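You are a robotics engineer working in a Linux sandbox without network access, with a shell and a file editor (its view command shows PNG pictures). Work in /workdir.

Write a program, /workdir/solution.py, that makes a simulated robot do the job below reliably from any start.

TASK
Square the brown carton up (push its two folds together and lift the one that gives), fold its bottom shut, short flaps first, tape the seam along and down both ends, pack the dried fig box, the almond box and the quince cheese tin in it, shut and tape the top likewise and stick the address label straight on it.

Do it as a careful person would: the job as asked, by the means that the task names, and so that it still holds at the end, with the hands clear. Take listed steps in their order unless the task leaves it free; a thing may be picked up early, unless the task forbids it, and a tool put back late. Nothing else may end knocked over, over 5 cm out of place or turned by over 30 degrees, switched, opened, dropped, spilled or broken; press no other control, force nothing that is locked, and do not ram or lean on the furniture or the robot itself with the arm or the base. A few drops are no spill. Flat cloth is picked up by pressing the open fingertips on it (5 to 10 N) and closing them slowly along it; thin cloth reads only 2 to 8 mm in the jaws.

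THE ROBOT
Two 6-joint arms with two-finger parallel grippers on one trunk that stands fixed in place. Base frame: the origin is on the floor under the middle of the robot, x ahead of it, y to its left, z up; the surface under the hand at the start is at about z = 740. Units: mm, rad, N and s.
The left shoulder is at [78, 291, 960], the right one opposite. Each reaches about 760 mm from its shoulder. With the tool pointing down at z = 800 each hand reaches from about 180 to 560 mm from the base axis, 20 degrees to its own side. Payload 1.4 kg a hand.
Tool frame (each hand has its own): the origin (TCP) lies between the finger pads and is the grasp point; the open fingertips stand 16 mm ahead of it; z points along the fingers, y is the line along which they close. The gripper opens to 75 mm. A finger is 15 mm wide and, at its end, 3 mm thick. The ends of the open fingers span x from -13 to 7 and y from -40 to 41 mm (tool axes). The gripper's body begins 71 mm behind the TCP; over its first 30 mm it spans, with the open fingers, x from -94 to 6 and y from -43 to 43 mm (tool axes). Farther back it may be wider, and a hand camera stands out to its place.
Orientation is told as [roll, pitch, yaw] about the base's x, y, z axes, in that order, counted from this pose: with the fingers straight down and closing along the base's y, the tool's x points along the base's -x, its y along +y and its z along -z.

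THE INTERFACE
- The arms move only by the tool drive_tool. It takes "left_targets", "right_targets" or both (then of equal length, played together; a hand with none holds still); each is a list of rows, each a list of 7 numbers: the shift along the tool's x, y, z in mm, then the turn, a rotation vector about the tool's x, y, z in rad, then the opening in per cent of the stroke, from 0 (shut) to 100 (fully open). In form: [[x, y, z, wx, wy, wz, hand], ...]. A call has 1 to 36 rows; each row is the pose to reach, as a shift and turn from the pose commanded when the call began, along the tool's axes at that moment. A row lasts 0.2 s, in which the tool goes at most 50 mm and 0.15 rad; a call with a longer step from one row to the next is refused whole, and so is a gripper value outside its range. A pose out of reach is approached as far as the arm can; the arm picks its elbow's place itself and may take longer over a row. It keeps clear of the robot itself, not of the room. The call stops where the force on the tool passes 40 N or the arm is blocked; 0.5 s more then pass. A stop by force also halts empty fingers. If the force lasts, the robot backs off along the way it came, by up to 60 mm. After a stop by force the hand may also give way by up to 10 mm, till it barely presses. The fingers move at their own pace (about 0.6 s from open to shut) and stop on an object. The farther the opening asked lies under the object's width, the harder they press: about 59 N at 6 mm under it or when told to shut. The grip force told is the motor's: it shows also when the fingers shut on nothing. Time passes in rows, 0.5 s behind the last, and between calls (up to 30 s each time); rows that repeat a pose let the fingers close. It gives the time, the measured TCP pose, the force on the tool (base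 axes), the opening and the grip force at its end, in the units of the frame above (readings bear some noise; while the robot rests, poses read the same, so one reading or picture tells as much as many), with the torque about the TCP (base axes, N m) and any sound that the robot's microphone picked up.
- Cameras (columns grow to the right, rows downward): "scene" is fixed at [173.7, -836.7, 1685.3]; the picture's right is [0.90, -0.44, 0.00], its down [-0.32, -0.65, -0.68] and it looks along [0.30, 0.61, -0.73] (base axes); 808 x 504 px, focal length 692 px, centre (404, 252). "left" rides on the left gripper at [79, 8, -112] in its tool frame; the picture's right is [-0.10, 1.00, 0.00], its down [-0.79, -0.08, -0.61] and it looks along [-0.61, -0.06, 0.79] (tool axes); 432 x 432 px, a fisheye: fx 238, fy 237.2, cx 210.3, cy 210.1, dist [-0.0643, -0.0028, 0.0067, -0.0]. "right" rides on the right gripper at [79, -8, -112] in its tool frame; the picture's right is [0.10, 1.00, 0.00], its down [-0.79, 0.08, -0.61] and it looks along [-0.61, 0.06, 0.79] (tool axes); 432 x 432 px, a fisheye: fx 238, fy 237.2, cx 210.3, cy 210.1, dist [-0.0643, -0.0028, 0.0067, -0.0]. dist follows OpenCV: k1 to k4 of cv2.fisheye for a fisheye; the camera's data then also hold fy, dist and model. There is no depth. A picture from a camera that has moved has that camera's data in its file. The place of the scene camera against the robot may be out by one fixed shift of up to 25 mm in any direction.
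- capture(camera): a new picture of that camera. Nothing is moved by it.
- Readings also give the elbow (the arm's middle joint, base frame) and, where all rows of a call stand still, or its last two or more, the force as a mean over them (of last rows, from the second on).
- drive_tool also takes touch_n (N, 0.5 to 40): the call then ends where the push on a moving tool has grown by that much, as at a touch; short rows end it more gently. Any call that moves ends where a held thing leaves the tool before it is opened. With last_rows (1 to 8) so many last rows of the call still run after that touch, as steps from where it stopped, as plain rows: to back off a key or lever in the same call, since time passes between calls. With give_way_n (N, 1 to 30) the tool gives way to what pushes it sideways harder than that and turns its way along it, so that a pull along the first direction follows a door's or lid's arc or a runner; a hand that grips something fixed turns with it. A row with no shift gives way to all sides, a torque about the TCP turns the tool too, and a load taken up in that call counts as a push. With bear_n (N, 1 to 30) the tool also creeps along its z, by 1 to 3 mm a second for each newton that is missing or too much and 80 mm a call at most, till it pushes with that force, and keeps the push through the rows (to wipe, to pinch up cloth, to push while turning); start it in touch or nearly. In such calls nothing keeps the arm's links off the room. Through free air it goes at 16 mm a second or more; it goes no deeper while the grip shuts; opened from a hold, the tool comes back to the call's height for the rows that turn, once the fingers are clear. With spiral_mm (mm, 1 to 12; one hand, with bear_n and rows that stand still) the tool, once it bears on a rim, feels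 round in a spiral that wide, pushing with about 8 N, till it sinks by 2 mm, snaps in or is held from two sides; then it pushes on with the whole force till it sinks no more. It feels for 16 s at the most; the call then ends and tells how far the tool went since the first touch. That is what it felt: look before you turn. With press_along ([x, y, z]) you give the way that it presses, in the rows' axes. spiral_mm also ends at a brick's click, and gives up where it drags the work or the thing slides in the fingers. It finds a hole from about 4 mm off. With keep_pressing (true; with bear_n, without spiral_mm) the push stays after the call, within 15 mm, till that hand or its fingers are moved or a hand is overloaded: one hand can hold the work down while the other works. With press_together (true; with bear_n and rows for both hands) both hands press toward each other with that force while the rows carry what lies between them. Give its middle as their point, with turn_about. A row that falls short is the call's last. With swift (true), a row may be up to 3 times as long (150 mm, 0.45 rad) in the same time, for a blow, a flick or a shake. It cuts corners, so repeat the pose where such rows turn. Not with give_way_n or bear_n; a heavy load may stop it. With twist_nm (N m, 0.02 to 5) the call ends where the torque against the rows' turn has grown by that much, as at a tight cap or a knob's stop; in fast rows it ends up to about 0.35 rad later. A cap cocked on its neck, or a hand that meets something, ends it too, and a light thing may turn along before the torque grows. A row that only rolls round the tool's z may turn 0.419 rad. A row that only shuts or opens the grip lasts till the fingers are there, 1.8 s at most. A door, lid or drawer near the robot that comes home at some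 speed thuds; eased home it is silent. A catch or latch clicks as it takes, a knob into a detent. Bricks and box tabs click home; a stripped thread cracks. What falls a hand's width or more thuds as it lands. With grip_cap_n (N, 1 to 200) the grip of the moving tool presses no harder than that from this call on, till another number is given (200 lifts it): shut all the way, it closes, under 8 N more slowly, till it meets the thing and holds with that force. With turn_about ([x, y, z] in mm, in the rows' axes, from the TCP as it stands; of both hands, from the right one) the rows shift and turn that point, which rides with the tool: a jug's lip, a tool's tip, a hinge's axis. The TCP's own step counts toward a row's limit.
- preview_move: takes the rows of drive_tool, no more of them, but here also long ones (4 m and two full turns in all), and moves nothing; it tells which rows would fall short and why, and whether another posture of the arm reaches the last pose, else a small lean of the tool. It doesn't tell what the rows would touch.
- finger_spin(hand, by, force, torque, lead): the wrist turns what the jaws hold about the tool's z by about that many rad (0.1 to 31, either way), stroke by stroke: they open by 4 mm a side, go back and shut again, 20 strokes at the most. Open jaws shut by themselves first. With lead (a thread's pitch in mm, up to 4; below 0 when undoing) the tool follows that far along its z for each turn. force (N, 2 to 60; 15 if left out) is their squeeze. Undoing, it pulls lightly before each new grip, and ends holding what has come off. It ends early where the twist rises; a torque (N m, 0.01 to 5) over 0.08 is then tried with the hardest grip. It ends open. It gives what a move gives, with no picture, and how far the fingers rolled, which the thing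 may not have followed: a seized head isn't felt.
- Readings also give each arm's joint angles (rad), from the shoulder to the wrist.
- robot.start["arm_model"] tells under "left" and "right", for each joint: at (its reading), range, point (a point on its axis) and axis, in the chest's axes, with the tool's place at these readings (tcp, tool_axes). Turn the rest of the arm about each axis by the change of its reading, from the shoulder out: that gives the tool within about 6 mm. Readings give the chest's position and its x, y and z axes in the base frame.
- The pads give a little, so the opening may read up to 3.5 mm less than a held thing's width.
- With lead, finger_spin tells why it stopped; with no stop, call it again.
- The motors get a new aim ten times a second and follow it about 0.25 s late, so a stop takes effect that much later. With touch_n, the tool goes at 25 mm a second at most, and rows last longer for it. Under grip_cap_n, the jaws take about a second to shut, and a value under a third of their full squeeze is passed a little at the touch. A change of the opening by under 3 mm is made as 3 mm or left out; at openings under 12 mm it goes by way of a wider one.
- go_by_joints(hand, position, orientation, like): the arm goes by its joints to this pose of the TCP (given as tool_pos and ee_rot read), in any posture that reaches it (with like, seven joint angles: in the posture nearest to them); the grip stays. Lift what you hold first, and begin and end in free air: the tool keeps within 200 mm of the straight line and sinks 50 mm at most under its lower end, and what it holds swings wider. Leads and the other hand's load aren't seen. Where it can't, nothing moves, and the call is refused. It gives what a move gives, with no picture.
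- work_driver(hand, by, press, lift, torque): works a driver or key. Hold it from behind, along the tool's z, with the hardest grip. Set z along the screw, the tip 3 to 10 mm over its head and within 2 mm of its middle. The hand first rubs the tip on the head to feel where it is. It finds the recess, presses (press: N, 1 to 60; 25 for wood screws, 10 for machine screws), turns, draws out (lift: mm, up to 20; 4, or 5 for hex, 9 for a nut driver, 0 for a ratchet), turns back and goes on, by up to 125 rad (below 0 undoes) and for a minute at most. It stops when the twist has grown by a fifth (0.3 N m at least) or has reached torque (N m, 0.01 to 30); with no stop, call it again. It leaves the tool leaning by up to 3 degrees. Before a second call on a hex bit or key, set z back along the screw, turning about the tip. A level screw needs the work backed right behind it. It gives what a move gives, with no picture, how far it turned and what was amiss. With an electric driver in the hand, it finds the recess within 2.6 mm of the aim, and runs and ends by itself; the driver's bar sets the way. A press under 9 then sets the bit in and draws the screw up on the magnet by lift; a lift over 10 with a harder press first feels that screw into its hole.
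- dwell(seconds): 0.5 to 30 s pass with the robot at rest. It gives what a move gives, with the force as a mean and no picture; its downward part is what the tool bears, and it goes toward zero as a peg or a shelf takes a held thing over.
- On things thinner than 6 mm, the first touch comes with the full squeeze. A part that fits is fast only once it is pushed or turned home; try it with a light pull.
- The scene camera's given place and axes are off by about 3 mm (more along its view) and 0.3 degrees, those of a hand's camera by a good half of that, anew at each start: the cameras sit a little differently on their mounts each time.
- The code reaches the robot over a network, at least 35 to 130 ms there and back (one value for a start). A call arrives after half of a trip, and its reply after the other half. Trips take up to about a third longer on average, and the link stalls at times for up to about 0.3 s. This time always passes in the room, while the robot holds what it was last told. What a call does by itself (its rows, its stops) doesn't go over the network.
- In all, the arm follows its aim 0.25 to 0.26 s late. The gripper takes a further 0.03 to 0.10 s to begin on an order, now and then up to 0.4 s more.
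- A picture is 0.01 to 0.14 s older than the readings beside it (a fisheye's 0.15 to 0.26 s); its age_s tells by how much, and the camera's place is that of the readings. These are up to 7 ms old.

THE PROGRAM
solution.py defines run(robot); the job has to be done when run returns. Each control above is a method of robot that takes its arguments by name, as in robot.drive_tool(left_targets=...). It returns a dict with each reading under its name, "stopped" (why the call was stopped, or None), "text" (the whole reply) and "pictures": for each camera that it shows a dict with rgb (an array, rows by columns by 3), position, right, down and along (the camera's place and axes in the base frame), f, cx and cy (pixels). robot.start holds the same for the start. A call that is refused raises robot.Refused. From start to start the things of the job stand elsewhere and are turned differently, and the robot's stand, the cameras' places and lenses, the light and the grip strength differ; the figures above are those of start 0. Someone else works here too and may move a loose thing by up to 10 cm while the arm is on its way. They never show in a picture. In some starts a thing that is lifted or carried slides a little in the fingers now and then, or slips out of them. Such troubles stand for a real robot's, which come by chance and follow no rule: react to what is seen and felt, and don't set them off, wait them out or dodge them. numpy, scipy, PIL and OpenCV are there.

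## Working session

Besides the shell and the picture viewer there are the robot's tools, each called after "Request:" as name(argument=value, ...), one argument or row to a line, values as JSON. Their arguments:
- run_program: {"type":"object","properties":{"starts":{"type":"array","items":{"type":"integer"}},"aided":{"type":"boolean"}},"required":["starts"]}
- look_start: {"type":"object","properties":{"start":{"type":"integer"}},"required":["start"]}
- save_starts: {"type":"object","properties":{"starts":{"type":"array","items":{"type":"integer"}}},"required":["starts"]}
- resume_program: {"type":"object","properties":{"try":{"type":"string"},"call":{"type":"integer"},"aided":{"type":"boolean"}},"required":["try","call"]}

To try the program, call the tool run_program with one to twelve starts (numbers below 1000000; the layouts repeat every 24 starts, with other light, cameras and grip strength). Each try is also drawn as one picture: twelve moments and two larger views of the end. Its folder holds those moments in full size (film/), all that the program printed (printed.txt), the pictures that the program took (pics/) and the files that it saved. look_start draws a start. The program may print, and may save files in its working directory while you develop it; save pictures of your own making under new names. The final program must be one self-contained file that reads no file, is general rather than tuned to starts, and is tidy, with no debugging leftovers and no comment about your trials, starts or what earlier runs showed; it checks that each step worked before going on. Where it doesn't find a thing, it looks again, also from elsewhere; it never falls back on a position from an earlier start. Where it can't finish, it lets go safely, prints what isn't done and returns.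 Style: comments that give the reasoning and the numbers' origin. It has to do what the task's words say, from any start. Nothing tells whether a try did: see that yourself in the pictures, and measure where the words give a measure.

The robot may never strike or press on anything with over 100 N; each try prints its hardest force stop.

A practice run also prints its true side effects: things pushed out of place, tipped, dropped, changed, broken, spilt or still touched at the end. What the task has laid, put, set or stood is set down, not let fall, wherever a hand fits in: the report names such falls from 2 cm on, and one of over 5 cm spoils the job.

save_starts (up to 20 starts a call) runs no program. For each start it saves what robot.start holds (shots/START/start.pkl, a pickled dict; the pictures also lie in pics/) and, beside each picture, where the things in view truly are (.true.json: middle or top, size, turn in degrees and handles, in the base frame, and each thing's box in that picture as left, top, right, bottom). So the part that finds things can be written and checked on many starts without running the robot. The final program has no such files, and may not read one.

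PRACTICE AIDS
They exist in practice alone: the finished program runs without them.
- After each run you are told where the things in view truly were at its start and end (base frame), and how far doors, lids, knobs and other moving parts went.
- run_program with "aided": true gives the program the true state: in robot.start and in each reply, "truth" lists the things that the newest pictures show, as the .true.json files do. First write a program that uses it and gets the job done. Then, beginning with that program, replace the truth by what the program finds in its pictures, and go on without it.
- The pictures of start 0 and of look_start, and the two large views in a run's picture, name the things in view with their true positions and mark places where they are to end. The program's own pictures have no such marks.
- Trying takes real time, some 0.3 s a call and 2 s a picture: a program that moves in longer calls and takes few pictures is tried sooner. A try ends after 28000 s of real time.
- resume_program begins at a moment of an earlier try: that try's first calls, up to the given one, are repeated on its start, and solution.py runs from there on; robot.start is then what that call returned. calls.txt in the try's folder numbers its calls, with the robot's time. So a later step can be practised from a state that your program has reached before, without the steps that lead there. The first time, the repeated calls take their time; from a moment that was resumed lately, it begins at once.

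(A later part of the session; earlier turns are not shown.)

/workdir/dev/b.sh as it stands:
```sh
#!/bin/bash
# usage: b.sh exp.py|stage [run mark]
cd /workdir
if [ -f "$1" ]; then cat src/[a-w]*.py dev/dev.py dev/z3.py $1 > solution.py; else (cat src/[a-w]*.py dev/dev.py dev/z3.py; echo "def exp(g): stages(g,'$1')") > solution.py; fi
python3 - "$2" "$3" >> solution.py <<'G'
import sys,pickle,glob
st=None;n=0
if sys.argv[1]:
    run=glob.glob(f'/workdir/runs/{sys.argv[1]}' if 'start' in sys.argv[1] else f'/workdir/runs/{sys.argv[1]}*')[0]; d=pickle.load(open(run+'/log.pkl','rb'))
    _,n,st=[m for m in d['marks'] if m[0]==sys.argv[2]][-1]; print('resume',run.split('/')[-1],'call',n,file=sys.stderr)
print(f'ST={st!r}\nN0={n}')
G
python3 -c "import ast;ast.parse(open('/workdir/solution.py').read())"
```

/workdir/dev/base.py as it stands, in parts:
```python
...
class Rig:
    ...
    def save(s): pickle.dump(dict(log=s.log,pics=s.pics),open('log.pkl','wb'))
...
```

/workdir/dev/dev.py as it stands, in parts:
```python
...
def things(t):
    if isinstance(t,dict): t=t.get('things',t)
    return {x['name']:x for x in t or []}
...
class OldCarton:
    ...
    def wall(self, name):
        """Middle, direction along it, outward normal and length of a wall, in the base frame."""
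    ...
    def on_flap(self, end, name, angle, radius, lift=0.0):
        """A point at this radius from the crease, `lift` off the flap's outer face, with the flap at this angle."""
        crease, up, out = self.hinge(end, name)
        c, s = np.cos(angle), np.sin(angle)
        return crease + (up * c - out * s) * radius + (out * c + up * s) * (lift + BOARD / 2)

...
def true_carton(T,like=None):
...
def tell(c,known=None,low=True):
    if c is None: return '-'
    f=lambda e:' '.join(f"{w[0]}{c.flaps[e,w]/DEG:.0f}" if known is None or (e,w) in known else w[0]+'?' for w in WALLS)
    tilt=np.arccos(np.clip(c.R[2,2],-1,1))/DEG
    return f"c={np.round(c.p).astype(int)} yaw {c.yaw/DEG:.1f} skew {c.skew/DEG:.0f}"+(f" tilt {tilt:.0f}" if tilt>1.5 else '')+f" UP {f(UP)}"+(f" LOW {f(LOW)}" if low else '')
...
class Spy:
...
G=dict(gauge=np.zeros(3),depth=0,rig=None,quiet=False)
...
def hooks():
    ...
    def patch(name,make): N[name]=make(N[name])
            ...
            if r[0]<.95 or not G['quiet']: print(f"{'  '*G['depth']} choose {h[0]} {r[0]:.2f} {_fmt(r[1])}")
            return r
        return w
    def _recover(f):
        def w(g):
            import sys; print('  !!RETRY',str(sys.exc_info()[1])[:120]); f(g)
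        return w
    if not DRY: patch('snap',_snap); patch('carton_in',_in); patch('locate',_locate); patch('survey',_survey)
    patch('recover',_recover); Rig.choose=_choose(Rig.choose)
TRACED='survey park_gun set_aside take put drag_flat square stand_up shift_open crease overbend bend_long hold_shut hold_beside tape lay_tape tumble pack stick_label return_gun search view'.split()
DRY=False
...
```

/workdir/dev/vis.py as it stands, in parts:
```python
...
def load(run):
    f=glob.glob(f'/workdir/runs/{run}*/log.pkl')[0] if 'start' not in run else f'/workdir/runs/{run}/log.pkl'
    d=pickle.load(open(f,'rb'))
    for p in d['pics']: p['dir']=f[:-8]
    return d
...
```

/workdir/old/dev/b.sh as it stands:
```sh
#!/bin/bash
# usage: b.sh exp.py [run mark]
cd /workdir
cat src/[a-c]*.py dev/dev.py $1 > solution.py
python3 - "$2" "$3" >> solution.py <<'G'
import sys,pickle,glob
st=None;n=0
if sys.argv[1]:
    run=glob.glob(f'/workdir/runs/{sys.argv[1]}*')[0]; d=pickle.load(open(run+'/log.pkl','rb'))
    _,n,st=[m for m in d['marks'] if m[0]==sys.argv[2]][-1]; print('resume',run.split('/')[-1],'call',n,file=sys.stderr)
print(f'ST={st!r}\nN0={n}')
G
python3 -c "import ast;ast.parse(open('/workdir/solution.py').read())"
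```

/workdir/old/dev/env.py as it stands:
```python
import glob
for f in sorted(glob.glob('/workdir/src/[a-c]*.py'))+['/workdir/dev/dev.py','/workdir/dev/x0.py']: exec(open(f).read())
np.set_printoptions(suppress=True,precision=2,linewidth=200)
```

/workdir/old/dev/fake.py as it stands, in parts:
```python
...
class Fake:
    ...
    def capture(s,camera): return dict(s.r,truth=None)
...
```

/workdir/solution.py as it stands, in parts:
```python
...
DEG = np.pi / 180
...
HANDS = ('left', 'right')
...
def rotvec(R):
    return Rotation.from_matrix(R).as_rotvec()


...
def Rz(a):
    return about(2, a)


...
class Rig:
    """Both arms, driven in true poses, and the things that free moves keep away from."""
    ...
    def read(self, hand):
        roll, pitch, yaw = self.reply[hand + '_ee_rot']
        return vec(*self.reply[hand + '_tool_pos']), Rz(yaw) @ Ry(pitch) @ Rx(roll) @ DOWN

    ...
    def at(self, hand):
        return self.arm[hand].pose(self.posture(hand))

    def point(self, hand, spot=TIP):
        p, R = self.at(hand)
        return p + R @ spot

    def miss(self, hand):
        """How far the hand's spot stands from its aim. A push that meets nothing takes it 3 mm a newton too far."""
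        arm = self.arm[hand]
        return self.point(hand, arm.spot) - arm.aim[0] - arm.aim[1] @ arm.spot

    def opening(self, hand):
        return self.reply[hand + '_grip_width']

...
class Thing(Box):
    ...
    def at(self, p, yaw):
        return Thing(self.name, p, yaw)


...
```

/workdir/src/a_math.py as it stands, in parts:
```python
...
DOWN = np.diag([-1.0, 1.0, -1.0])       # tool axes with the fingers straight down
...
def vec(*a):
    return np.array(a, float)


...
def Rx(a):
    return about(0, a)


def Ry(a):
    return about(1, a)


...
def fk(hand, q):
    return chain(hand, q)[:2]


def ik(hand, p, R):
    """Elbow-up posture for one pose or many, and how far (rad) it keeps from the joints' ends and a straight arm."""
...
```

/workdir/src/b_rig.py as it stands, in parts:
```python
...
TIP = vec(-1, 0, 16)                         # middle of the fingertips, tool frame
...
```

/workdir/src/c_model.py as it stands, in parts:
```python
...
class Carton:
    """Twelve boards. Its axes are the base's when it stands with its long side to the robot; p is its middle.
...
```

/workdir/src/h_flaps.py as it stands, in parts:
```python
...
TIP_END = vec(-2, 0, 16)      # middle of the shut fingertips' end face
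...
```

```bash
cd /workdir && python3 - <<'E'
def sub(f,a,b):
    s=open(f).read(); assert s.count(a)==1,(f,a,s.count(a)); open(f,'w').write(s.replace(a,b))
sub('dev/dev.py',"    patch('recover',_recover); Rig.choose","""    def _go(f):
        def w(g,*a,**k):
            import sys
            f(g,*a,**k); fr=sys._getframe(1)
            while fr.f_code.co_name in('move','shift','roll','grip_flap','leave_flap','w'): fr=fr.f_back
            if fr.f_code.co_name in PEEK and not DRY:
                g.robot.capture(camera='scene'); t=true_carton(g.robot.truth,g.carton); s=''
                for h in HANDS:
                    if k.get(h) is not None:
                        s+=f' {h[0]} miss {np.round(g.miss(h),1)} {np.round(rotvec(g.at(h)[1]@g.arm[h].aim[1].T)/DEG).astype(int)} w{g.opening(h):.0f}'
                        if t: s+=f" rel {np.round(Rz(-t.yaw)@(g.point(h,g.arm[h].spot)-G['gauge']-t.p),1)}"
                print(f'      .{fr.f_lineno} #{g.robot.n}',tell(t,true_carton.known if t else None,False),'|'+s)
        return w
    Rig.go=_go(Rig.go)
    patch('recover',_recover); Rig.choose""")
sub('dev/b.sh',"print(f'ST={st!r}\\nN0={n}')","import os; print(f'ST={st!r}\\nN0={n}\\nPEEK={os.environ.get(\"PEEK\",\"\").split()}')")
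E
PEEK="square stand_up" dev/b.sh open; tail -3 solution.py | cut -c1-100
```

```text
ST=None
N0=0
PEEK=['square', 'stand_up']
```

Request:
run_program(
  starts=[0,7],
  aided=true,
)

```text
start 0: the program ran to its end; ended at 237 s after 147 calls; force stops 0; side effects: none; picture: runs/061_start0/film.png
truly, at the start (base frame, mm): dried fig box middle [366.0, 179.0, 758.0], turned -112.0 degrees; brown carton inside top [440.0, -5.0, 818.0], turned -90.0 degrees; almond box middle [435.0, 340.0, 757.0], turned -50.0 degrees; quince cheese tin middle [385.0, -335.0, 762.0], turned -90.0 degrees; address label middle [595.0, 250.0, 815.0], turned -90.0 degrees; brown carton back bottom flap middle [396.0, -155.0, 751.0], turned to 0.0 degrees (shut 90.0, open 0.0); brown carton right bottom flap middle [400.0, -185.0, 744.0], turned to -0.0 degrees (shut 90.0, open 0.0); brown carton front bottom flap middle [396.0, -5.0, 742.0], turned to 0.0 degrees (shut 90.0, open 0.0); brown carton left bottom flap middle [400.0, 25.0, 748.0], turned to 0.0 degrees (shut 90.0, open 0.0); brown carton back wall middle [490.0, -155.0, 751.0], turned to 178.0 degrees (shut 90.0, open 0.0); brown carton right wall middle [490.0, -185.0, 744.0], turned to 2.0 degrees (shut 90.0, open 0.0); brown carton left wall middle [490.0, 25.0, 748.0], turned to 2.0 degrees (shut 90.0, open 0.0); brown carton back top flap middle [584.0, -155.0, 751.0], turned to 0.0 degrees (shut 90.0, open 0.0); brown carton right top flap middle [580.0, -185.0, 744.0], turned to -0.0 degrees (shut 90.0, open 0.0); brown carton front top flap middle [584.0, -5.0, 742.0], turned to 0.0 degrees (shut 90.0, open 0.0); brown carton left top flap middle [580.0, 25.0, 748.0], turned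 to 0.0 degrees (shut 90.0, open 0.0)
truly, at the end (base frame, mm): brown carton middle [366.0, -60.0, 871.0], turned -82.0 degrees; dried fig box middle [384.0, 237.0, 758.0], turned -11.0 degrees; almond box middle [435.0, 340.0, 757.0], turned -50.0 degrees; quince cheese tin middle [364.0, -411.0, 762.0], turned 11.0 degrees; address label middle [595.0, 250.0, 815.0], turned -90.0 degrees; brown carton left bottom flap middle [427.0, 32.0, 961.0], turned to 0.0 degrees (shut 90.0, open 0.0); brown carton back bottom flap middle [519.0, -86.0, 965.0], turned to -3.4 degrees (shut 90.0, open 0.0); brown carton front bottom flap middle [366.0, -60.0, 965.0], turned to -0.1 degrees (shut 90.0, open 0.0); brown carton left wall middle [427.0, 32.0, 871.0], turned to 71.3 degrees (shut 90.0, open 0.0); brown carton back wall middle [517.0, -87.0, 871.0], turned to 108.7 degrees (shut 90.0, open 0.0); brown carton right bottom flap middle [456.0, -178.0, 961.0], turned to 1.3 degrees (shut 90.0, open 0.0); brown carton right wall middle [456.0, -179.0, 871.0], turned to 71.3 degrees (shut 90.0, open 0.0); brown carton left top flap middle [427.0, 32.0, 782.0], turned to 0.0 degrees (shut 90.0, open 0.0); brown carton back top flap middle [517.0, -87.0, 778.0], turned to 0.0 degrees (shut 90.0, open 0.0); brown carton front top flap middle [366.0, -60.0, 778.0], turned to 1.3 degrees (shut 90.0, open 0.0); brown carton right top flap middle [456.0, -179.0, 782.0], turned to -0.0 degrees (shut 90.0, open 0.0)
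truly, parts that move: brown carton back bottom flap turns from 90 (shut) to 0 (open) degrees: 0 at the start, -16.2 to 1.8 on the way, -3.4 at the end; brown carton right bottom flap turns from 90 (shut) to 0 (open) degrees: -0 at the start, -0 to 6 on the way, 1.3 at the end; brown carton front bottom flap turns from 90 (shut) to 0 (open) degrees: 0 at the start, -2.2 to 0.1 on the way, -0.1 at the end; brown carton left bottom flap turns from 90 (shut) to 0 (open) degrees: 0 at the start, 0 to 0 on the way, 0 at the end; brown carton back wall turns from 90 (shut) to 0 (open) degrees: 178 at the start, 46.9 to 178 on the way, 108.7 at the end; brown carton right wall turns from 90 (shut) to 0 (open) degrees: 2 at the start, 2 to 133.1 on the way, 71.3 at the end; brown carton left wall turns from 90 (shut) to 0 (open) degrees: 2 at the start, 2 to 133.1 on the way, 71.3 at the end; brown carton back top flap turns from 90 (shut) to 0 (open) degrees: 0 at the start, 0 to 0 on the way, 0 at the end

start 7: the program ran to its end; ended at 223 s after 139 calls; force stops 0; side effects: none; picture: runs/061_start7/film.png
truly, at the start (base frame, mm): brown carton middle [426.0, 23.0, 742.0], turned -96.0 degrees; dried fig box middle [354.0, 251.0, 758.0], turned -103.0 degrees; brown carton inside top [377.0, 29.0, 818.0], turned -96.0 degrees; almond box middle [325.0, 392.0, 757.0], turned -41.0 degrees; quince cheese tin middle [341.0, -250.0, 762.0], turned -82.0 degrees; address label middle [542.0, 301.0, 815.0], turned -115.0 degrees; brown carton back bottom flap middle [317.0, -116.0, 751.0], turned to 0.0 degrees (shut 90.0, open 0.0); brown carton right bottom flap middle [318.0, -146.0, 744.0], turned to -0.0 degrees (shut 90.0, open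 0.0); brown carton back wall middle [411.0, -126.0, 751.0], turned to 178.0 degrees (shut 90.0, open 0.0); brown carton right wall middle [407.0, -156.0, 744.0], turned to 2.0 degrees (shut 90.0, open 0.0); brown carton front bottom flap middle [333.0, 33.0, 742.0], turned to 0.0 degrees (shut 90.0, open 0.0); brown carton left bottom flap middle [340.0, 63.0, 748.0], turned to 0.0 degrees (shut 90.0, open 0.0); label feeder middle [566.0, 291.0, 777.0], turned -115.0 degrees; brown carton left wall middle [429.0, 53.0, 748.0], turned to 2.0 degrees (shut 90.0, open 0.0); brown carton back top flap middle [504.0, -135.0, 751.0], turned to 0.0 degrees (shut 90.0, open 0.0); brown carton right top flap middle [497.0, -165.0, 744.0], turned to -0.0 degrees (shut 90.0, open 0.0)
truly, at the end (base frame, mm): brown carton middle [371.0, -65.0, 871.0], turned -81.0 degrees; dried fig box middle [354.0, 251.0, 758.0], turned -103.0 degrees; almond box middle [325.0, 392.0, 757.0], turned -41.0 degrees; quince cheese tin middle [349.0, -409.0, 762.0], turned -3.0 degrees; address label middle [542.0, 301.0, 815.0], turned -115.0 degrees; brown carton left bottom flap middle [430.0, 29.0, 961.0], turned to -0.0 degrees (shut 90.0, open 0.0); brown carton back bottom flap middle [525.0, -87.0, 965.0], turned to -3.8 degrees (shut 90.0, open 0.0); brown carton left wall middle [430.0, 29.0, 871.0], turned to 71.7 degrees (shut 90.0, open 0.0); brown carton front bottom flap middle [371.0, -65.0, 965.0], turned to -0.0 degrees (shut 90.0, open 0.0); brown carton back wall middle [523.0, -87.0, 871.0], turned to 108.3 degrees (shut 90.0, open 0.0); brown carton right bottom flap middle [463.0, -181.0, 961.0], turned to 1.3 degrees (shut 90.0, open 0.0); brown carton right wall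 middle [464.0, -182.0, 871.0], turned to 71.7 degrees (shut 90.0, open 0.0); brown carton left top flap middle [430.0, 29.0, 782.0], turned to 0.0 degrees (shut 90.0, open 0.0); brown carton back top flap middle [522.0, -87.0, 778.0], turned to 0.1 degrees (shut 90.0, open 0.0); brown carton front top flap middle [372.0, -65.0, 778.0], turned to 1.5 degrees (shut 90.0, open 0.0); brown carton right top flap middle [463.0, -181.0, 782.0], turned to -0.0 degrees (shut 90.0, open 0.0)
truly, parts that move: brown carton back bottom flap turns from 90 (shut) to 0 (open) degrees: 0 at the start, -15.5 to 2.2 on the way, -3.8 at the end; brown carton right bottom flap turns from 90 (shut) to 0 (open) degrees: -0 at the start, -0 to 7 on the way, 1.3 at the end; brown carton back wall turns from 90 (shut) to 0 (open) degrees: 178 at the start, 45.7 to 178 on the way, 108.3 at the end; brown carton right wall turns from 90 (shut) to 0 (open) degrees: 2 at the start, 2 to 134.3 on the way, 71.7 at the end; brown carton front bottom flap turns from 90 (shut) to 0 (open) degrees: 0 at the start, -2 to 0.1 on the way, -0 at the end; brown carton left bottom flap turns from 90 (shut) to 0 (open) degrees: 0 at the start, 0 to 0 on the way, -0 at the end; brown carton left wall turns from 90 (shut) to 0 (open) degrees: 2 at the start, 2 to 134.3 on the way, 71.7 at the end; brown carton back top flap turns from 90 (shut) to 0 (open) degrees: 0 at the start, 0 to 0.1 on the way, 0.1 at the end
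```

```bash
cd /workdir; dev/L 061_start0 '^square' 190; echo; dev/L 061_start7 '^square' 190 | head -20; grep -n "" solution.py | sed -n '1588,1612p' | cut -c1-140
```

```text
square t=163 #99
 [#102 r] c=[467 -116 746] yaw 0.6 skew 2 UP n0 l0 f0 r0 m118 s0.91 | err [-3 0 -1] [-0.2 0.3 -0.2] sk-0 -0 0 0 0
 .1591 #104 c=[468 -115 746] yaw 0.7 skew 2 UP n0 l0 f0 r0 | r miss [1.3 -1.6 1.7] [0 0 0] w25 rel [-112. -193.4 7.3]
 [#107 l] c=[470 -117 746] yaw 0.7 skew 2 UP n0 l0 f0 r0 m176 s0.94 | err [0 -1 0] [-0.5 0. -0. ] sk-0 -0 0 0 0
 .1596 #109 c=[468 -115 746] yaw 0.7 skew 2 UP n0 l0 f0 r0 | l miss [-1.8 5. -1.9] [1 0 0] w0 rel [-139.9 64.1 -0.4]
 .1598 #112 c=[474 -116 746] yaw -0.8 skew 2 UP n0 l0 f0 r0 | l miss [2.8 -2.6 1.2] [-1 0 0] w0 rel [-127.7 54.2 2.6]
 .1599 #114 c=[474 -116 746] yaw -0.8 skew 2 UP n-0 l0 f0 r0 | l miss [4.4 -2.8 1.3] [-1 0 0] w0 rel [-128.6 53.9 -2.3]
 .1601 #116 c=[474 -116 746] yaw -0.8 skew 2 UP n-0 l0 f0 r0 | r miss [3. -4.4 1.3] [0 0 0] w25 rel [-111. -177.1 -6.6]
 .1602 #118 c=[475 -105 784] yaw -0.8 skew 31 tilt 89 UP n-2 l0 f-1 r3 | r miss [4.3 -8.6 -3. ] [-1 -1 0] w25 rel [-110.3 -166.7 34.4]
 .1603 #121 c=[476 10 799] yaw -0.8 skew 133 UP n-1 l0 f2 r4 | r miss [3.2 -0.4 6.3] [1 0 -1] w25 rel [-116.5 -62.3 43.8]
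 .1604 #123 c=[475 -47 818] yaw -0.8 skew 86 UP n-0 l0 f2 r2 | r miss [0.5 -0. 2.8] [0 0 0] w25 rel [-116. -112.6 60. ]
 .1606 #125 c=[475 -59 816] yaw -0.8 skew 77 UP n-0 l0 f2 r2 | r miss [0.5 -0.4 0.9] [0 0 0] w25 rel [-115.3 -116.5 110.1]
 .1608 #127 c=[475 -59 816] yaw -0.8 skew 77 UP n-0 l0 f2 r2 | l miss [4.3 -3.5 0.8] [0 -1 0] w0 rel [-136.5 -4.6 -17.9]
 [#128 l] c=[473 -60 817] yaw -0.8 skew 79 UP n2 l2 f1 r0 m136 s0.66 | err [-3 -1 0] [0.1 -0.2 0. ] sk2 2 2 -1 -1
 [#128 l] NO FIT | true c=[475 -59 816] yaw -0.8 skew 77 UP n-0 l0 f2 r2
 [#128 l] NO FIT | true c=[475 -59 816] yaw -0.8 skew 77 UP n-0 l0 f2 r2
 [#128 l] NO FIT | true c=[475 -59 816] yaw -0.8 skew 77 UP n-0 l0 f2 r2
stand_up [442 -80] 7d t=211 #128
 [#132 l] c=[475 -59 818] yaw -0.7 skew 79 UP n0 l1 f1 r1 m86 s0.71 | err [-1 0 1] [0. 0.3 0.1] sk2 0 1 -1 -1
 .1645 #134 c=[475 -59 816] yaw -0.8 skew 77 UP n-0 l0 f2 r2 | l miss [0.6 0.7 4.1] [0 0 0] w50 rel [-110.3 26.3 84.3]
 .1646 #136 c=[474 -61 823] yaw -2.8 skew 71 tilt 85 UP n-0 l0 f-16 r1 | l miss [4.9 -3.3 18. ] [-1 -3 0] w3 rel [-106.2 20.8 99.4]
 .1646 #138 c=[474 -61 823] yaw -2.7 skew 71 tilt 85 UP n-0 l0 f-16 r1 | l miss [5. -3.2 18.1] [-1 -3 0] w3 rel [-106.2 21.1 99.6]
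 .1647 #140 c=[445 -69 887] yaw 8.1 skew 72 tilt 4 UP n-0 l0 f-6 r1 | l miss [-0.2 6.6 0.7] [1 0 1] w3 rel [74.1 21.1 122.5]
 .1649 #142 c=[442 -72 873] yaw 8.1 skew 71 UP n-0 l0 f0 r1 | l miss [-0.1 4.3 9.3] [0 0 1] w3 rel [74.4 21.1 117.2]
 .1650 #144 c=[441 -73 871] yaw 8.1 skew 71 UP n-0 l0 f-3 r1 | l miss [0.3 4.7 9.3] [0 0 1] w40 rel [75. 8.6 111.3]
 .1650 #146 c=[441 -73 871] yaw 8.1 skew 71 UP n-0 l0 f-3 r1 | l miss [-1.3 2.2 0.2] [0 0 0] w40 rel [74. 57.2 134. ]
 [#147 l] c=[441 -82 871] yaw 6.4 skew 77 UP n-0 l-1 f-0 r0 m46 s0.59 | err [-2 -8 0] [0.1 0.4 -1.7] sk5 0 -1 3 -1
== mark open call 147 t=237 cpu 13
END t=237 calls 147 cpu 13

square t=149 #91
 [#94 r] c=[461 -116 744] yaw -1.4 skew 2 UP n0 l0 f0 r0 m114 s0.88 | err [-5 -2 -2] [-0.4 0.5 0.1] sk-0 -0 0 0 0
 .1591 #96 c=[472 -116 746] yaw -1.7 skew 2 UP n0 l0 f0 r-0 | r miss [-0.9 -0.8 2.4] [0 0 0] w25 rel [-114.9 -195. 7.8]
 [#99 l] c=[466 -116 745] yaw -1.5 skew 2 UP n0 l0 f0 r0 m170 s0.93 | err [0 -1 -1] [-0.2 0. 0.2] sk0 -0 0 0 0
 .1596 #101 c=[472 -116 746] yaw -1.7 skew 2 UP n0 l0 f0 r-0 | l miss [0. 2.1 0.8] [1 0 0] w0 rel [-138.9 60. 1.2]
 .1598 #104 c=[473 -116 746] yaw -1.6 skew 2 UP n0 l-0 f0 r-0 | l miss [-0. -4.2 1.1] [-1 0 0] w0 rel [-125.4 54.6 1.6]
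 .1599 #106 c=[473 -116 746] yaw -1.6 skew 2 UP n-0 l-0 f0 r-0 | l miss [2.3 -3.6 1.7] [-1 0 0] w0 rel [-125.6 55.3 -2.9]
 .1601 #108 c=[473 -116 746] yaw -1.6 skew 2 UP n-0 l-0 f0 r0 | r miss [-1.1 -4.5 0.8] [0 0 0] w25 rel [-116.7 -177. -7.4]
 .1602 #110 c=[474 -105 784] yaw -1.6 skew 32 tilt 89 UP n-2 l-0 f-1 r3 | r miss [0.6 -7.9 -2. ] [-1 0 0] w26 rel [-114.8 -166.2 34.4]
 .1603 #113 c=[477 11 798] yaw -1.6 skew 134 UP n-1 l-0 f2 r4 | r miss [-0.2 -0.1 6.5] [1 0 0] w25 rel [-116.7 -62.3 44. ]
 .1604 #115 c=[475 -42 819] yaw -1.6 skew 89 UP n-0 l-0 f2 r2 | r miss [-0.2 0.4 4.1] [1 0 0] w25 rel [-115.6 -116. 60.5]
 .1606 #117 c=[475 -57 817] yaw -1.6 skew 78 UP n-0 l-0 f2 r2 | r miss [-1.4 -0.5 1.9] [0 0 0] w25 rel [-116.3 -117.3 110. ]
 .1608 #119 c=[475 -57 817] yaw -1.6 skew 78 UP n-0 l-0 f2 r2 | l miss [-0.1 -0.4 -1.3] [0 -1 0] w0 rel [-135.9 -0.8 -21.4]
 [#120 l] c=[467 -58 817] yaw -1.2 skew 78 UP n2 l2 f-1 r-0 m164 s0.80 | err [-2 -2 0] [0.1 -0.3 0.4] sk0 2 2 -2 -2
 [#120 l] NO FIT | true c=[475 -57 817] yaw -1.6 skew 78 UP n-0 l-0 f2 r2
 [#120 l] NO FIT | true c=[475 -57 817] yaw -1.6 skew 78 UP n-0 l-0 f2 r2
 [#120 l] NO FIT | true c=[475 -57 817] yaw -1.6 skew 78 UP n-0 l-0 f2 r2
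stand_up [442 -80] 7d t=198 #120
 [#124 l] c=[468 -56 818] yaw -1.2 skew 79 UP n0 l1 f0 r1 m95 s0.74 | err [-1 -1 1] [0.1 0.2 0.4] sk1 0 1 -1 -1
 .1645 #126 c=[475 -57 817] yaw -1.6 skew 78 UP n-0 l-0 f2 r2 | l miss [0.6 1. 2.2] [0 -1 0] w50 rel [-110.7 24.7 82.1]
1588:                     things + [pinning], 25, other=False)[1]
1589:    rig.come('right', fold(first, 162, -70, *how))
1590:    confirm(rig, 'right')
1591:    rig.move('right', fold(first, 162, -8, *how), speed=12)
1592:    seen = rig.carton
1593:    rig.come('left', pin(-8, 40, lean))
1594:    confirm(rig, 'left')
1595:    # The tips come in level with the upper layer's edge and go 3 mm too far: they or the carton give way.
1596:    rig.move('left', pin(-8, 4.5, lean), speed=8)
1597:    rig.settle('left')
1598:    rig.move('left', pin(6.5, 4.5, lean), speed=3, hold=1)
1599:    rig.move('left', pin(5, 0, lean), pin(4, -0.5, lean, vec(2, 0, -14)), speed=2, hold=1)
1600:    rig.carton = seen
1601:    rig.move('right', fold(first, 158, 5.5, *how), fold(first, 141, 5.5, *how), speed=3, hold=1)
1602:    rig.move('right', *[fold(*a, *how) for a in arc[:7]], speed=4)
1603:    rig.move('right', *[fold(*a, *how) for a in arc[6:]], speed=8, hold=2)
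1604:    rig.move('right', *[fold(a * DEG, 136, 3.5, *how) for a in range(130, 80, -5)], speed=10)
1605:    A = frame()[1]
1606:    rig.shift('right', A @ vec(0, -15, 50), speed=12)
1607:    rig.carton = raised(seen, 80 * DEG)
1608:    rig.move('left', to(push=NOTHING), to(rig.arm['left'].aim[0] + A @ vec(-8, 0, 55)), speed=12, hold=1)
1609:    for hand in HANDS:
1610:        rig.arm[hand].spot = TIP
1611:    picture = snap(rig, 'left')
1612:    fits = [carton_in(picture, raised(seen, skew * DEG)) for skew in (80, 60, 40, 2)]
```

```bash
cd /workdir && export OMP_NUM_THREADS=1 && cat dev/env.py && cat > dev/r1.py <<'E'
# r1.py run from to : true-ish tip positions per call
exec(open('/workdir/dev/vis.py').read())
np.set_printoptions(suppress=True,precision=1,linewidth=200)
d=load(sys.argv[1]); A=d['pics'][-1]; arms={}
for p in d['pics']: arms[p['cam']]=p['arm']
for e in d['log']:
    if int(sys.argv[2])<=e['n']<=int(sys.argv[3]) and 'left_tool_pos' in e['r'] and e['name']!='capture':
        r=e['r']; s=f"#{e['n']} t{r['time']:.1f}"
        for h in HANDS:
            ro,pi,ya=r[h+'_ee_rot']; q=ik(h,vec(*r[h+'_tool_pos']),Rz(ya)@Ry(pi)@Rx(ro)@DOWN)[0]+arms[h]['offset']; p,R=fk(h,q)
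            s+=f" | {h[0]} {p+arms[h]['shift']+R@TIP} w{r[h+'_grip_width']:.0f} F{np.round(r[h+'_wrist_force']).astype(int)}"
        print(s)
E
python3 dev/r1.py 060_start0 107 115; echo; python3 dev/r1.py 060_start0 126 134; echo;  python3 dev/r1.py 060_start7 91 99; echo; python3 dev/r1.py 060_start7 110 118
```

```text
import glob
for f in sorted(glob.glob('/workdir/src/[a-w]*.py'))+['/workdir/dev/dev.py']: exec(open(f).read())
np.set_printoptions(suppress=True,precision=2,linewidth=200)
#107 t176.9 | l [329.5 -53.2 744.5] w0 F[-1  3  2] | r [ 358.6 -303.3  761.6] w25 F[0 0 1]
#108 t177.8 | l [331.  -58.1 746.4] w0 F[0 4 1] | r [ 358.6 -303.4  761.5] w25 F[0 1 2]
#109 t179.6 | l [344.4 -62.3 748.3] w0 F[-2  3  1] | r [ 358.5 -303.4  761.5] w25 F[1 0 2]
#110 t182.6 | l [341.5 -62.9 741.9] w0 F[-2  5 14] | r [ 358.3 -303.4  761.3] w25 F[1 1 1]
#111 t185.6 | l [341.3 -63.2 742.1] w0 F[ 0  3 15] | r [ 360.3 -282.3  748.1] w25 F[ 2 -2 -1]
#112 t191.7 | l [341.4 -63.2 742.1] w0 F[ 0  2 14] | r [ 359.2 -255.5  831.3] w25 F[ 1 -1 -2]
#113 t199.5 | l [341.5 -63.1 742.1] w0 F[-1  2 15] | r [355.4 -63.8 866.3] w25 F[ 0 -2  0]
#114 t201.5 | l [341.5 -63.1 742.1] w0 F[-1  2 15] | r [355.9 -41.  848.2] w25 F[-3 -2  0]
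#115 t206.1 | l [341.6 -63.1 742.1] w0 F[-1  2 14] | r [ 357.  -152.1  886.1] w25 F[ 5  0 -1]

#126 t220.3 | l [335.2 -53.8 748.7] w0 F[0 0 2] | r [ 354.2 -297.6  761.4] w25 F[0 0 2]
#127 t221.3 | l [334.5 -51.3 743.5] w0 F[-1  2  1] | r [ 354.2 -297.5  761.4] w25 F[ 0 -1  1]
#128 t223.0 | l [347.8 -58.1 745.9] w0 F[-4  4  2] | r [ 354.1 -297.4  761.3] w25 F[-2  0  2]
#129 t226.0 | l [345.4 -58.2 741.8] w0 F[-1  1 16] | r [ 354.  -297.2  761.3] w25 F[-1 -1  2]
#130 t229.0 | l [345.4 -58.2 741.8] w0 F[ 0  0 15] | r [ 356.  -279.2  748.1] w25 F[ 3 -4 -2]
#131 t235.1 | l [345.8 -57.7 741.9] w0 F[ 0  1 16] | r [ 358.2 -257.   826.6] w25 F[ 0 -3 -4]
#132 t242.9 | l [345.9 -57.7 741.8] w0 F[-1  1 17] | r [361.6 -61.9 870. ] w25 F[-2 -3  2]
#133 t244.9 | l [345.9 -57.6 741.8] w0 F[-2  1 16] | r [361.2 -39.  851.5] w25 F[-2 -2  1]
#134 t249.5 | l [346.2 -57.8 741.8] w0 F[-2  1 17] | r [ 358.6 -147.1  887.2] w25 F[4 1 0]

#91 t151.0 | l [329.5 -53.8 745.3] w0 F[-1  3  2] | r [ 346.2 -301.4  761.1] w26 F[0 0 1]
#92 t152.0 | l [330.4 -56.1 745.9] w0 F[-1  1  2] | r [ 346.2 -301.4  761.1] w26 F[-1  0  2]
#93 t153.8 | l [343.5 -59.3 747.3] w0 F[-3  4  1] | r [ 346.  -301.4  761. ] w26 F[-1  0  1]
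#94 t156.8 | l [339.6 -61.1 741.3] w0 F[-1  0 15] | r [ 345.9 -301.4  760.9] w26 F[-1  0  2]
#95 t159.7 | l [339.7 -61.  741.3] w0 F[-1  1 15] | r [ 348.3 -279.1  747.9] w26 F[ 4 -2 -1]
#96 t165.9 | l [339.8 -61.  741.2] w0 F[ 0  0 15] | r [ 348.8 -253.2  828.5] w26 F[ 0 -2 -2]
#97 t173.7 | l [340.  -60.9 741.2] w0 F[ 0  1 15] | r [353.4 -61.7 863.3] w26 F[-4 -2  0]
#98 t175.7 | l [340.  -60.9 741.2] w0 F[-1  1 14] | r [354.3 -37.9 846.3] w26 F[-3 -2  1]
#99 t180.3 | l [340.1 -60.8 741.2] w0 F[-1  1 14] | r [ 351.4 -149.7  883.8] w26 F[ 3  2 -1]

#110 t194.8 | l [328.4 -48.2 750. ] w0 F[0 0 1] | r [ 343.3 -293.8  762. ] w26 F[-1  0  2]
#111 t195.8 | l [327.4 -45.5 744.4] w0 F[-1  4  3] | r [ 343.3 -293.8  762. ] w26 F[-2  0  2]
#112 t197.5 | l [343.9 -52.7 748.3] w0 F[-2  3  1] | r [ 343.3 -293.7  761.9] w26 F[-2  0  2]
#113 t200.5 | l [339.5 -55.8 741.2] w0 F[ 1  0 14] | r [ 343.3 -293.7  761.9] w26 F[-3  0  2]
#114 t203.5 | l [339.9 -55.5 741.2] w0 F[ 1 -2 15] | r [ 345.8 -276.   747.9] w26 F[ 3 -4 -2]
#115 t209.8 | l [339.9 -55.2 741.3] w0 F[ 1 -2 14] | r [ 348.9 -253.3  827.7] w26 F[ 3 -2 -5]
#116 t217.6 | l [340.  -55.2 741.1] w0 F[ 0 -2 14] | r [357.8 -58.9 871.4] w26 F[ 0 -3  1]
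#117 t219.6 | l [340.1 -55.2 741.1] w0 F[ 0  0 14] | r [357.7 -34.9 850.4] w26 F[-2 -3  1]
#118 t224.2 | l [340.1 -55.2 741.1] w0 F[ 0 -2 14] | r [ 352.3 -143.1  887.6] w26 F[4 0 1]
```

```bash
cd /workdir && ls runs/060_start7/film | head -30; python3 - <<'E'
from PIL import Image
import glob
F=sorted(glob.glob('/workdir/runs/061_start7/pics/*scene.png'))
im=Image.open(F[-1]); print(im.size); im.save('/workdir/v/s.png')
E
```

```text
00_0s.png
01_27s.png
02_46s.png
03_73s.png
04_100s.png
05_119s.png
06_151s.png
07_185s.png
08_237s.png
09_296s.png
10_363s.png
11_480s.png
(808, 504)
```

View /workdir/v/s.png

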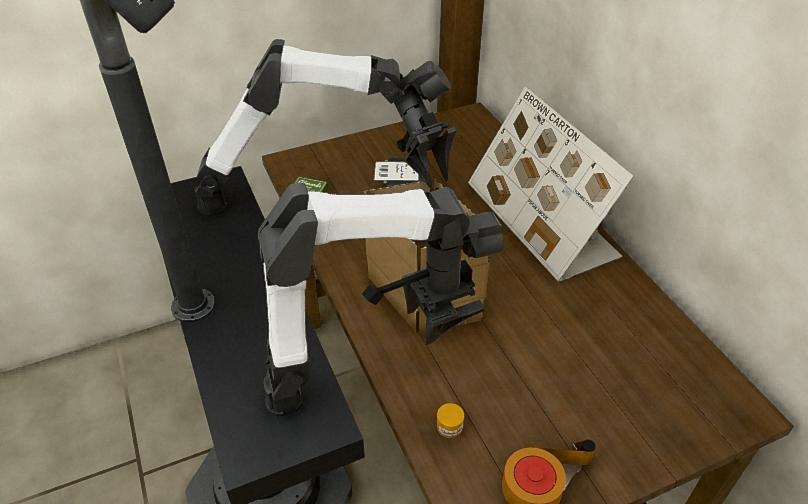

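```bash
cd /workdir && export OMP_NUM_THREADS=1 && python3 dev/r1.py 060_start0 219 233 | sed -E 's/\| r .*//'; python3 dev/r1.py 060_start0 152 160 | sed -E 's/\| l [^|]*//'; python3 - <<'E'
exec(open('/workdir/dev/vis.py').read())
d=load('060_start0')
for p in d['pics']:
    if p['n'] in (220,226):
        t=true_carton(things(p['truth']),Carton(**p['prior'])); print(p['n'],t.on_flap('left',0,75),t.wall('left')[2], p['at']['left'][0]+p['at']['left'][1]@TIP_END)
E
```

```text
#219 t433.4 | l [ 470.6   33.  1012.7] w0 F[-2  1  0] 
#221 t435.0 | l [472.9  41.1 994.1] w0 F[ 5 -4  3] 
#222 t436.6 | l [460.   48.  978.8] w0 F[0 0 0] 
#223 t439.5 | l [460.4 100.7 999.8] w0 F[ 8 -4  4] 
#224 t440.9 | l [ 471.    31.7 1017.6] w0 F[-9  6 -5] 
#225 t441.8 | l [ 472.6   34.5 1016.4] w0 F[ 1 -1  2] 
#227 t443.5 | l [472.1  36.9 997.8] w0 F[ 8 -6  4] 
#228 t445.0 | l [471.7  37.1 996. ] w0 F[ 3 -3  9] 
#229 t446.6 | l [470.   21.5 994.4] w0 F[-2  3  5] 
#230 t448.1 | l [469.3   1.1 987.8] w0 F[ 2 -1 10] 
#231 t449.7 | l [469.3 -16.2 975.7] w0 F[-3  2  3] 
#232 t453.3 | l [467.3 -32.4 917.8] w0 F[0 1 4] 
#233 t456.1 | l [472.9 -15.8 999.1] w0 F[-7  4 -4] 
#152 t288.3 | r [ 428.1 -186.9 1009.8] w0 F[ 0 -1 -1]
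#154 t290.4 | r [ 437.2 -178.6 1001. ] w0 F[3 0 2]
#155 t291.9 | r [ 433.8 -179.2  994.6] w0 F[4 0 7]
#156 t293.5 | r [ 436.8 -164.6  992.9] w0 F[-2 -2  5]
#157 t295.1 | r [ 440.4 -148.1  987.3] w0 F[ 2 -2  8]
#158 t296.6 | r [ 442.7 -136.2  980.4] w0 F[ 0 -3  9]
#159 t300.2 | r [ 464.4 -109.8  952.9] w0 F[ 1 -4 15]
#160 t303.0 | r [ 464.6 -113.4 1013.3] w0 F[-7 -2 -4]
220 [441.01  38.21 998.49] [0.04 1.   0.  ] [ 471.16   33.62 1012.93]
226 [441.81  38.02 998.43] [0.04 1.   0.  ] [ 473.31   34.62 1016.73]
```

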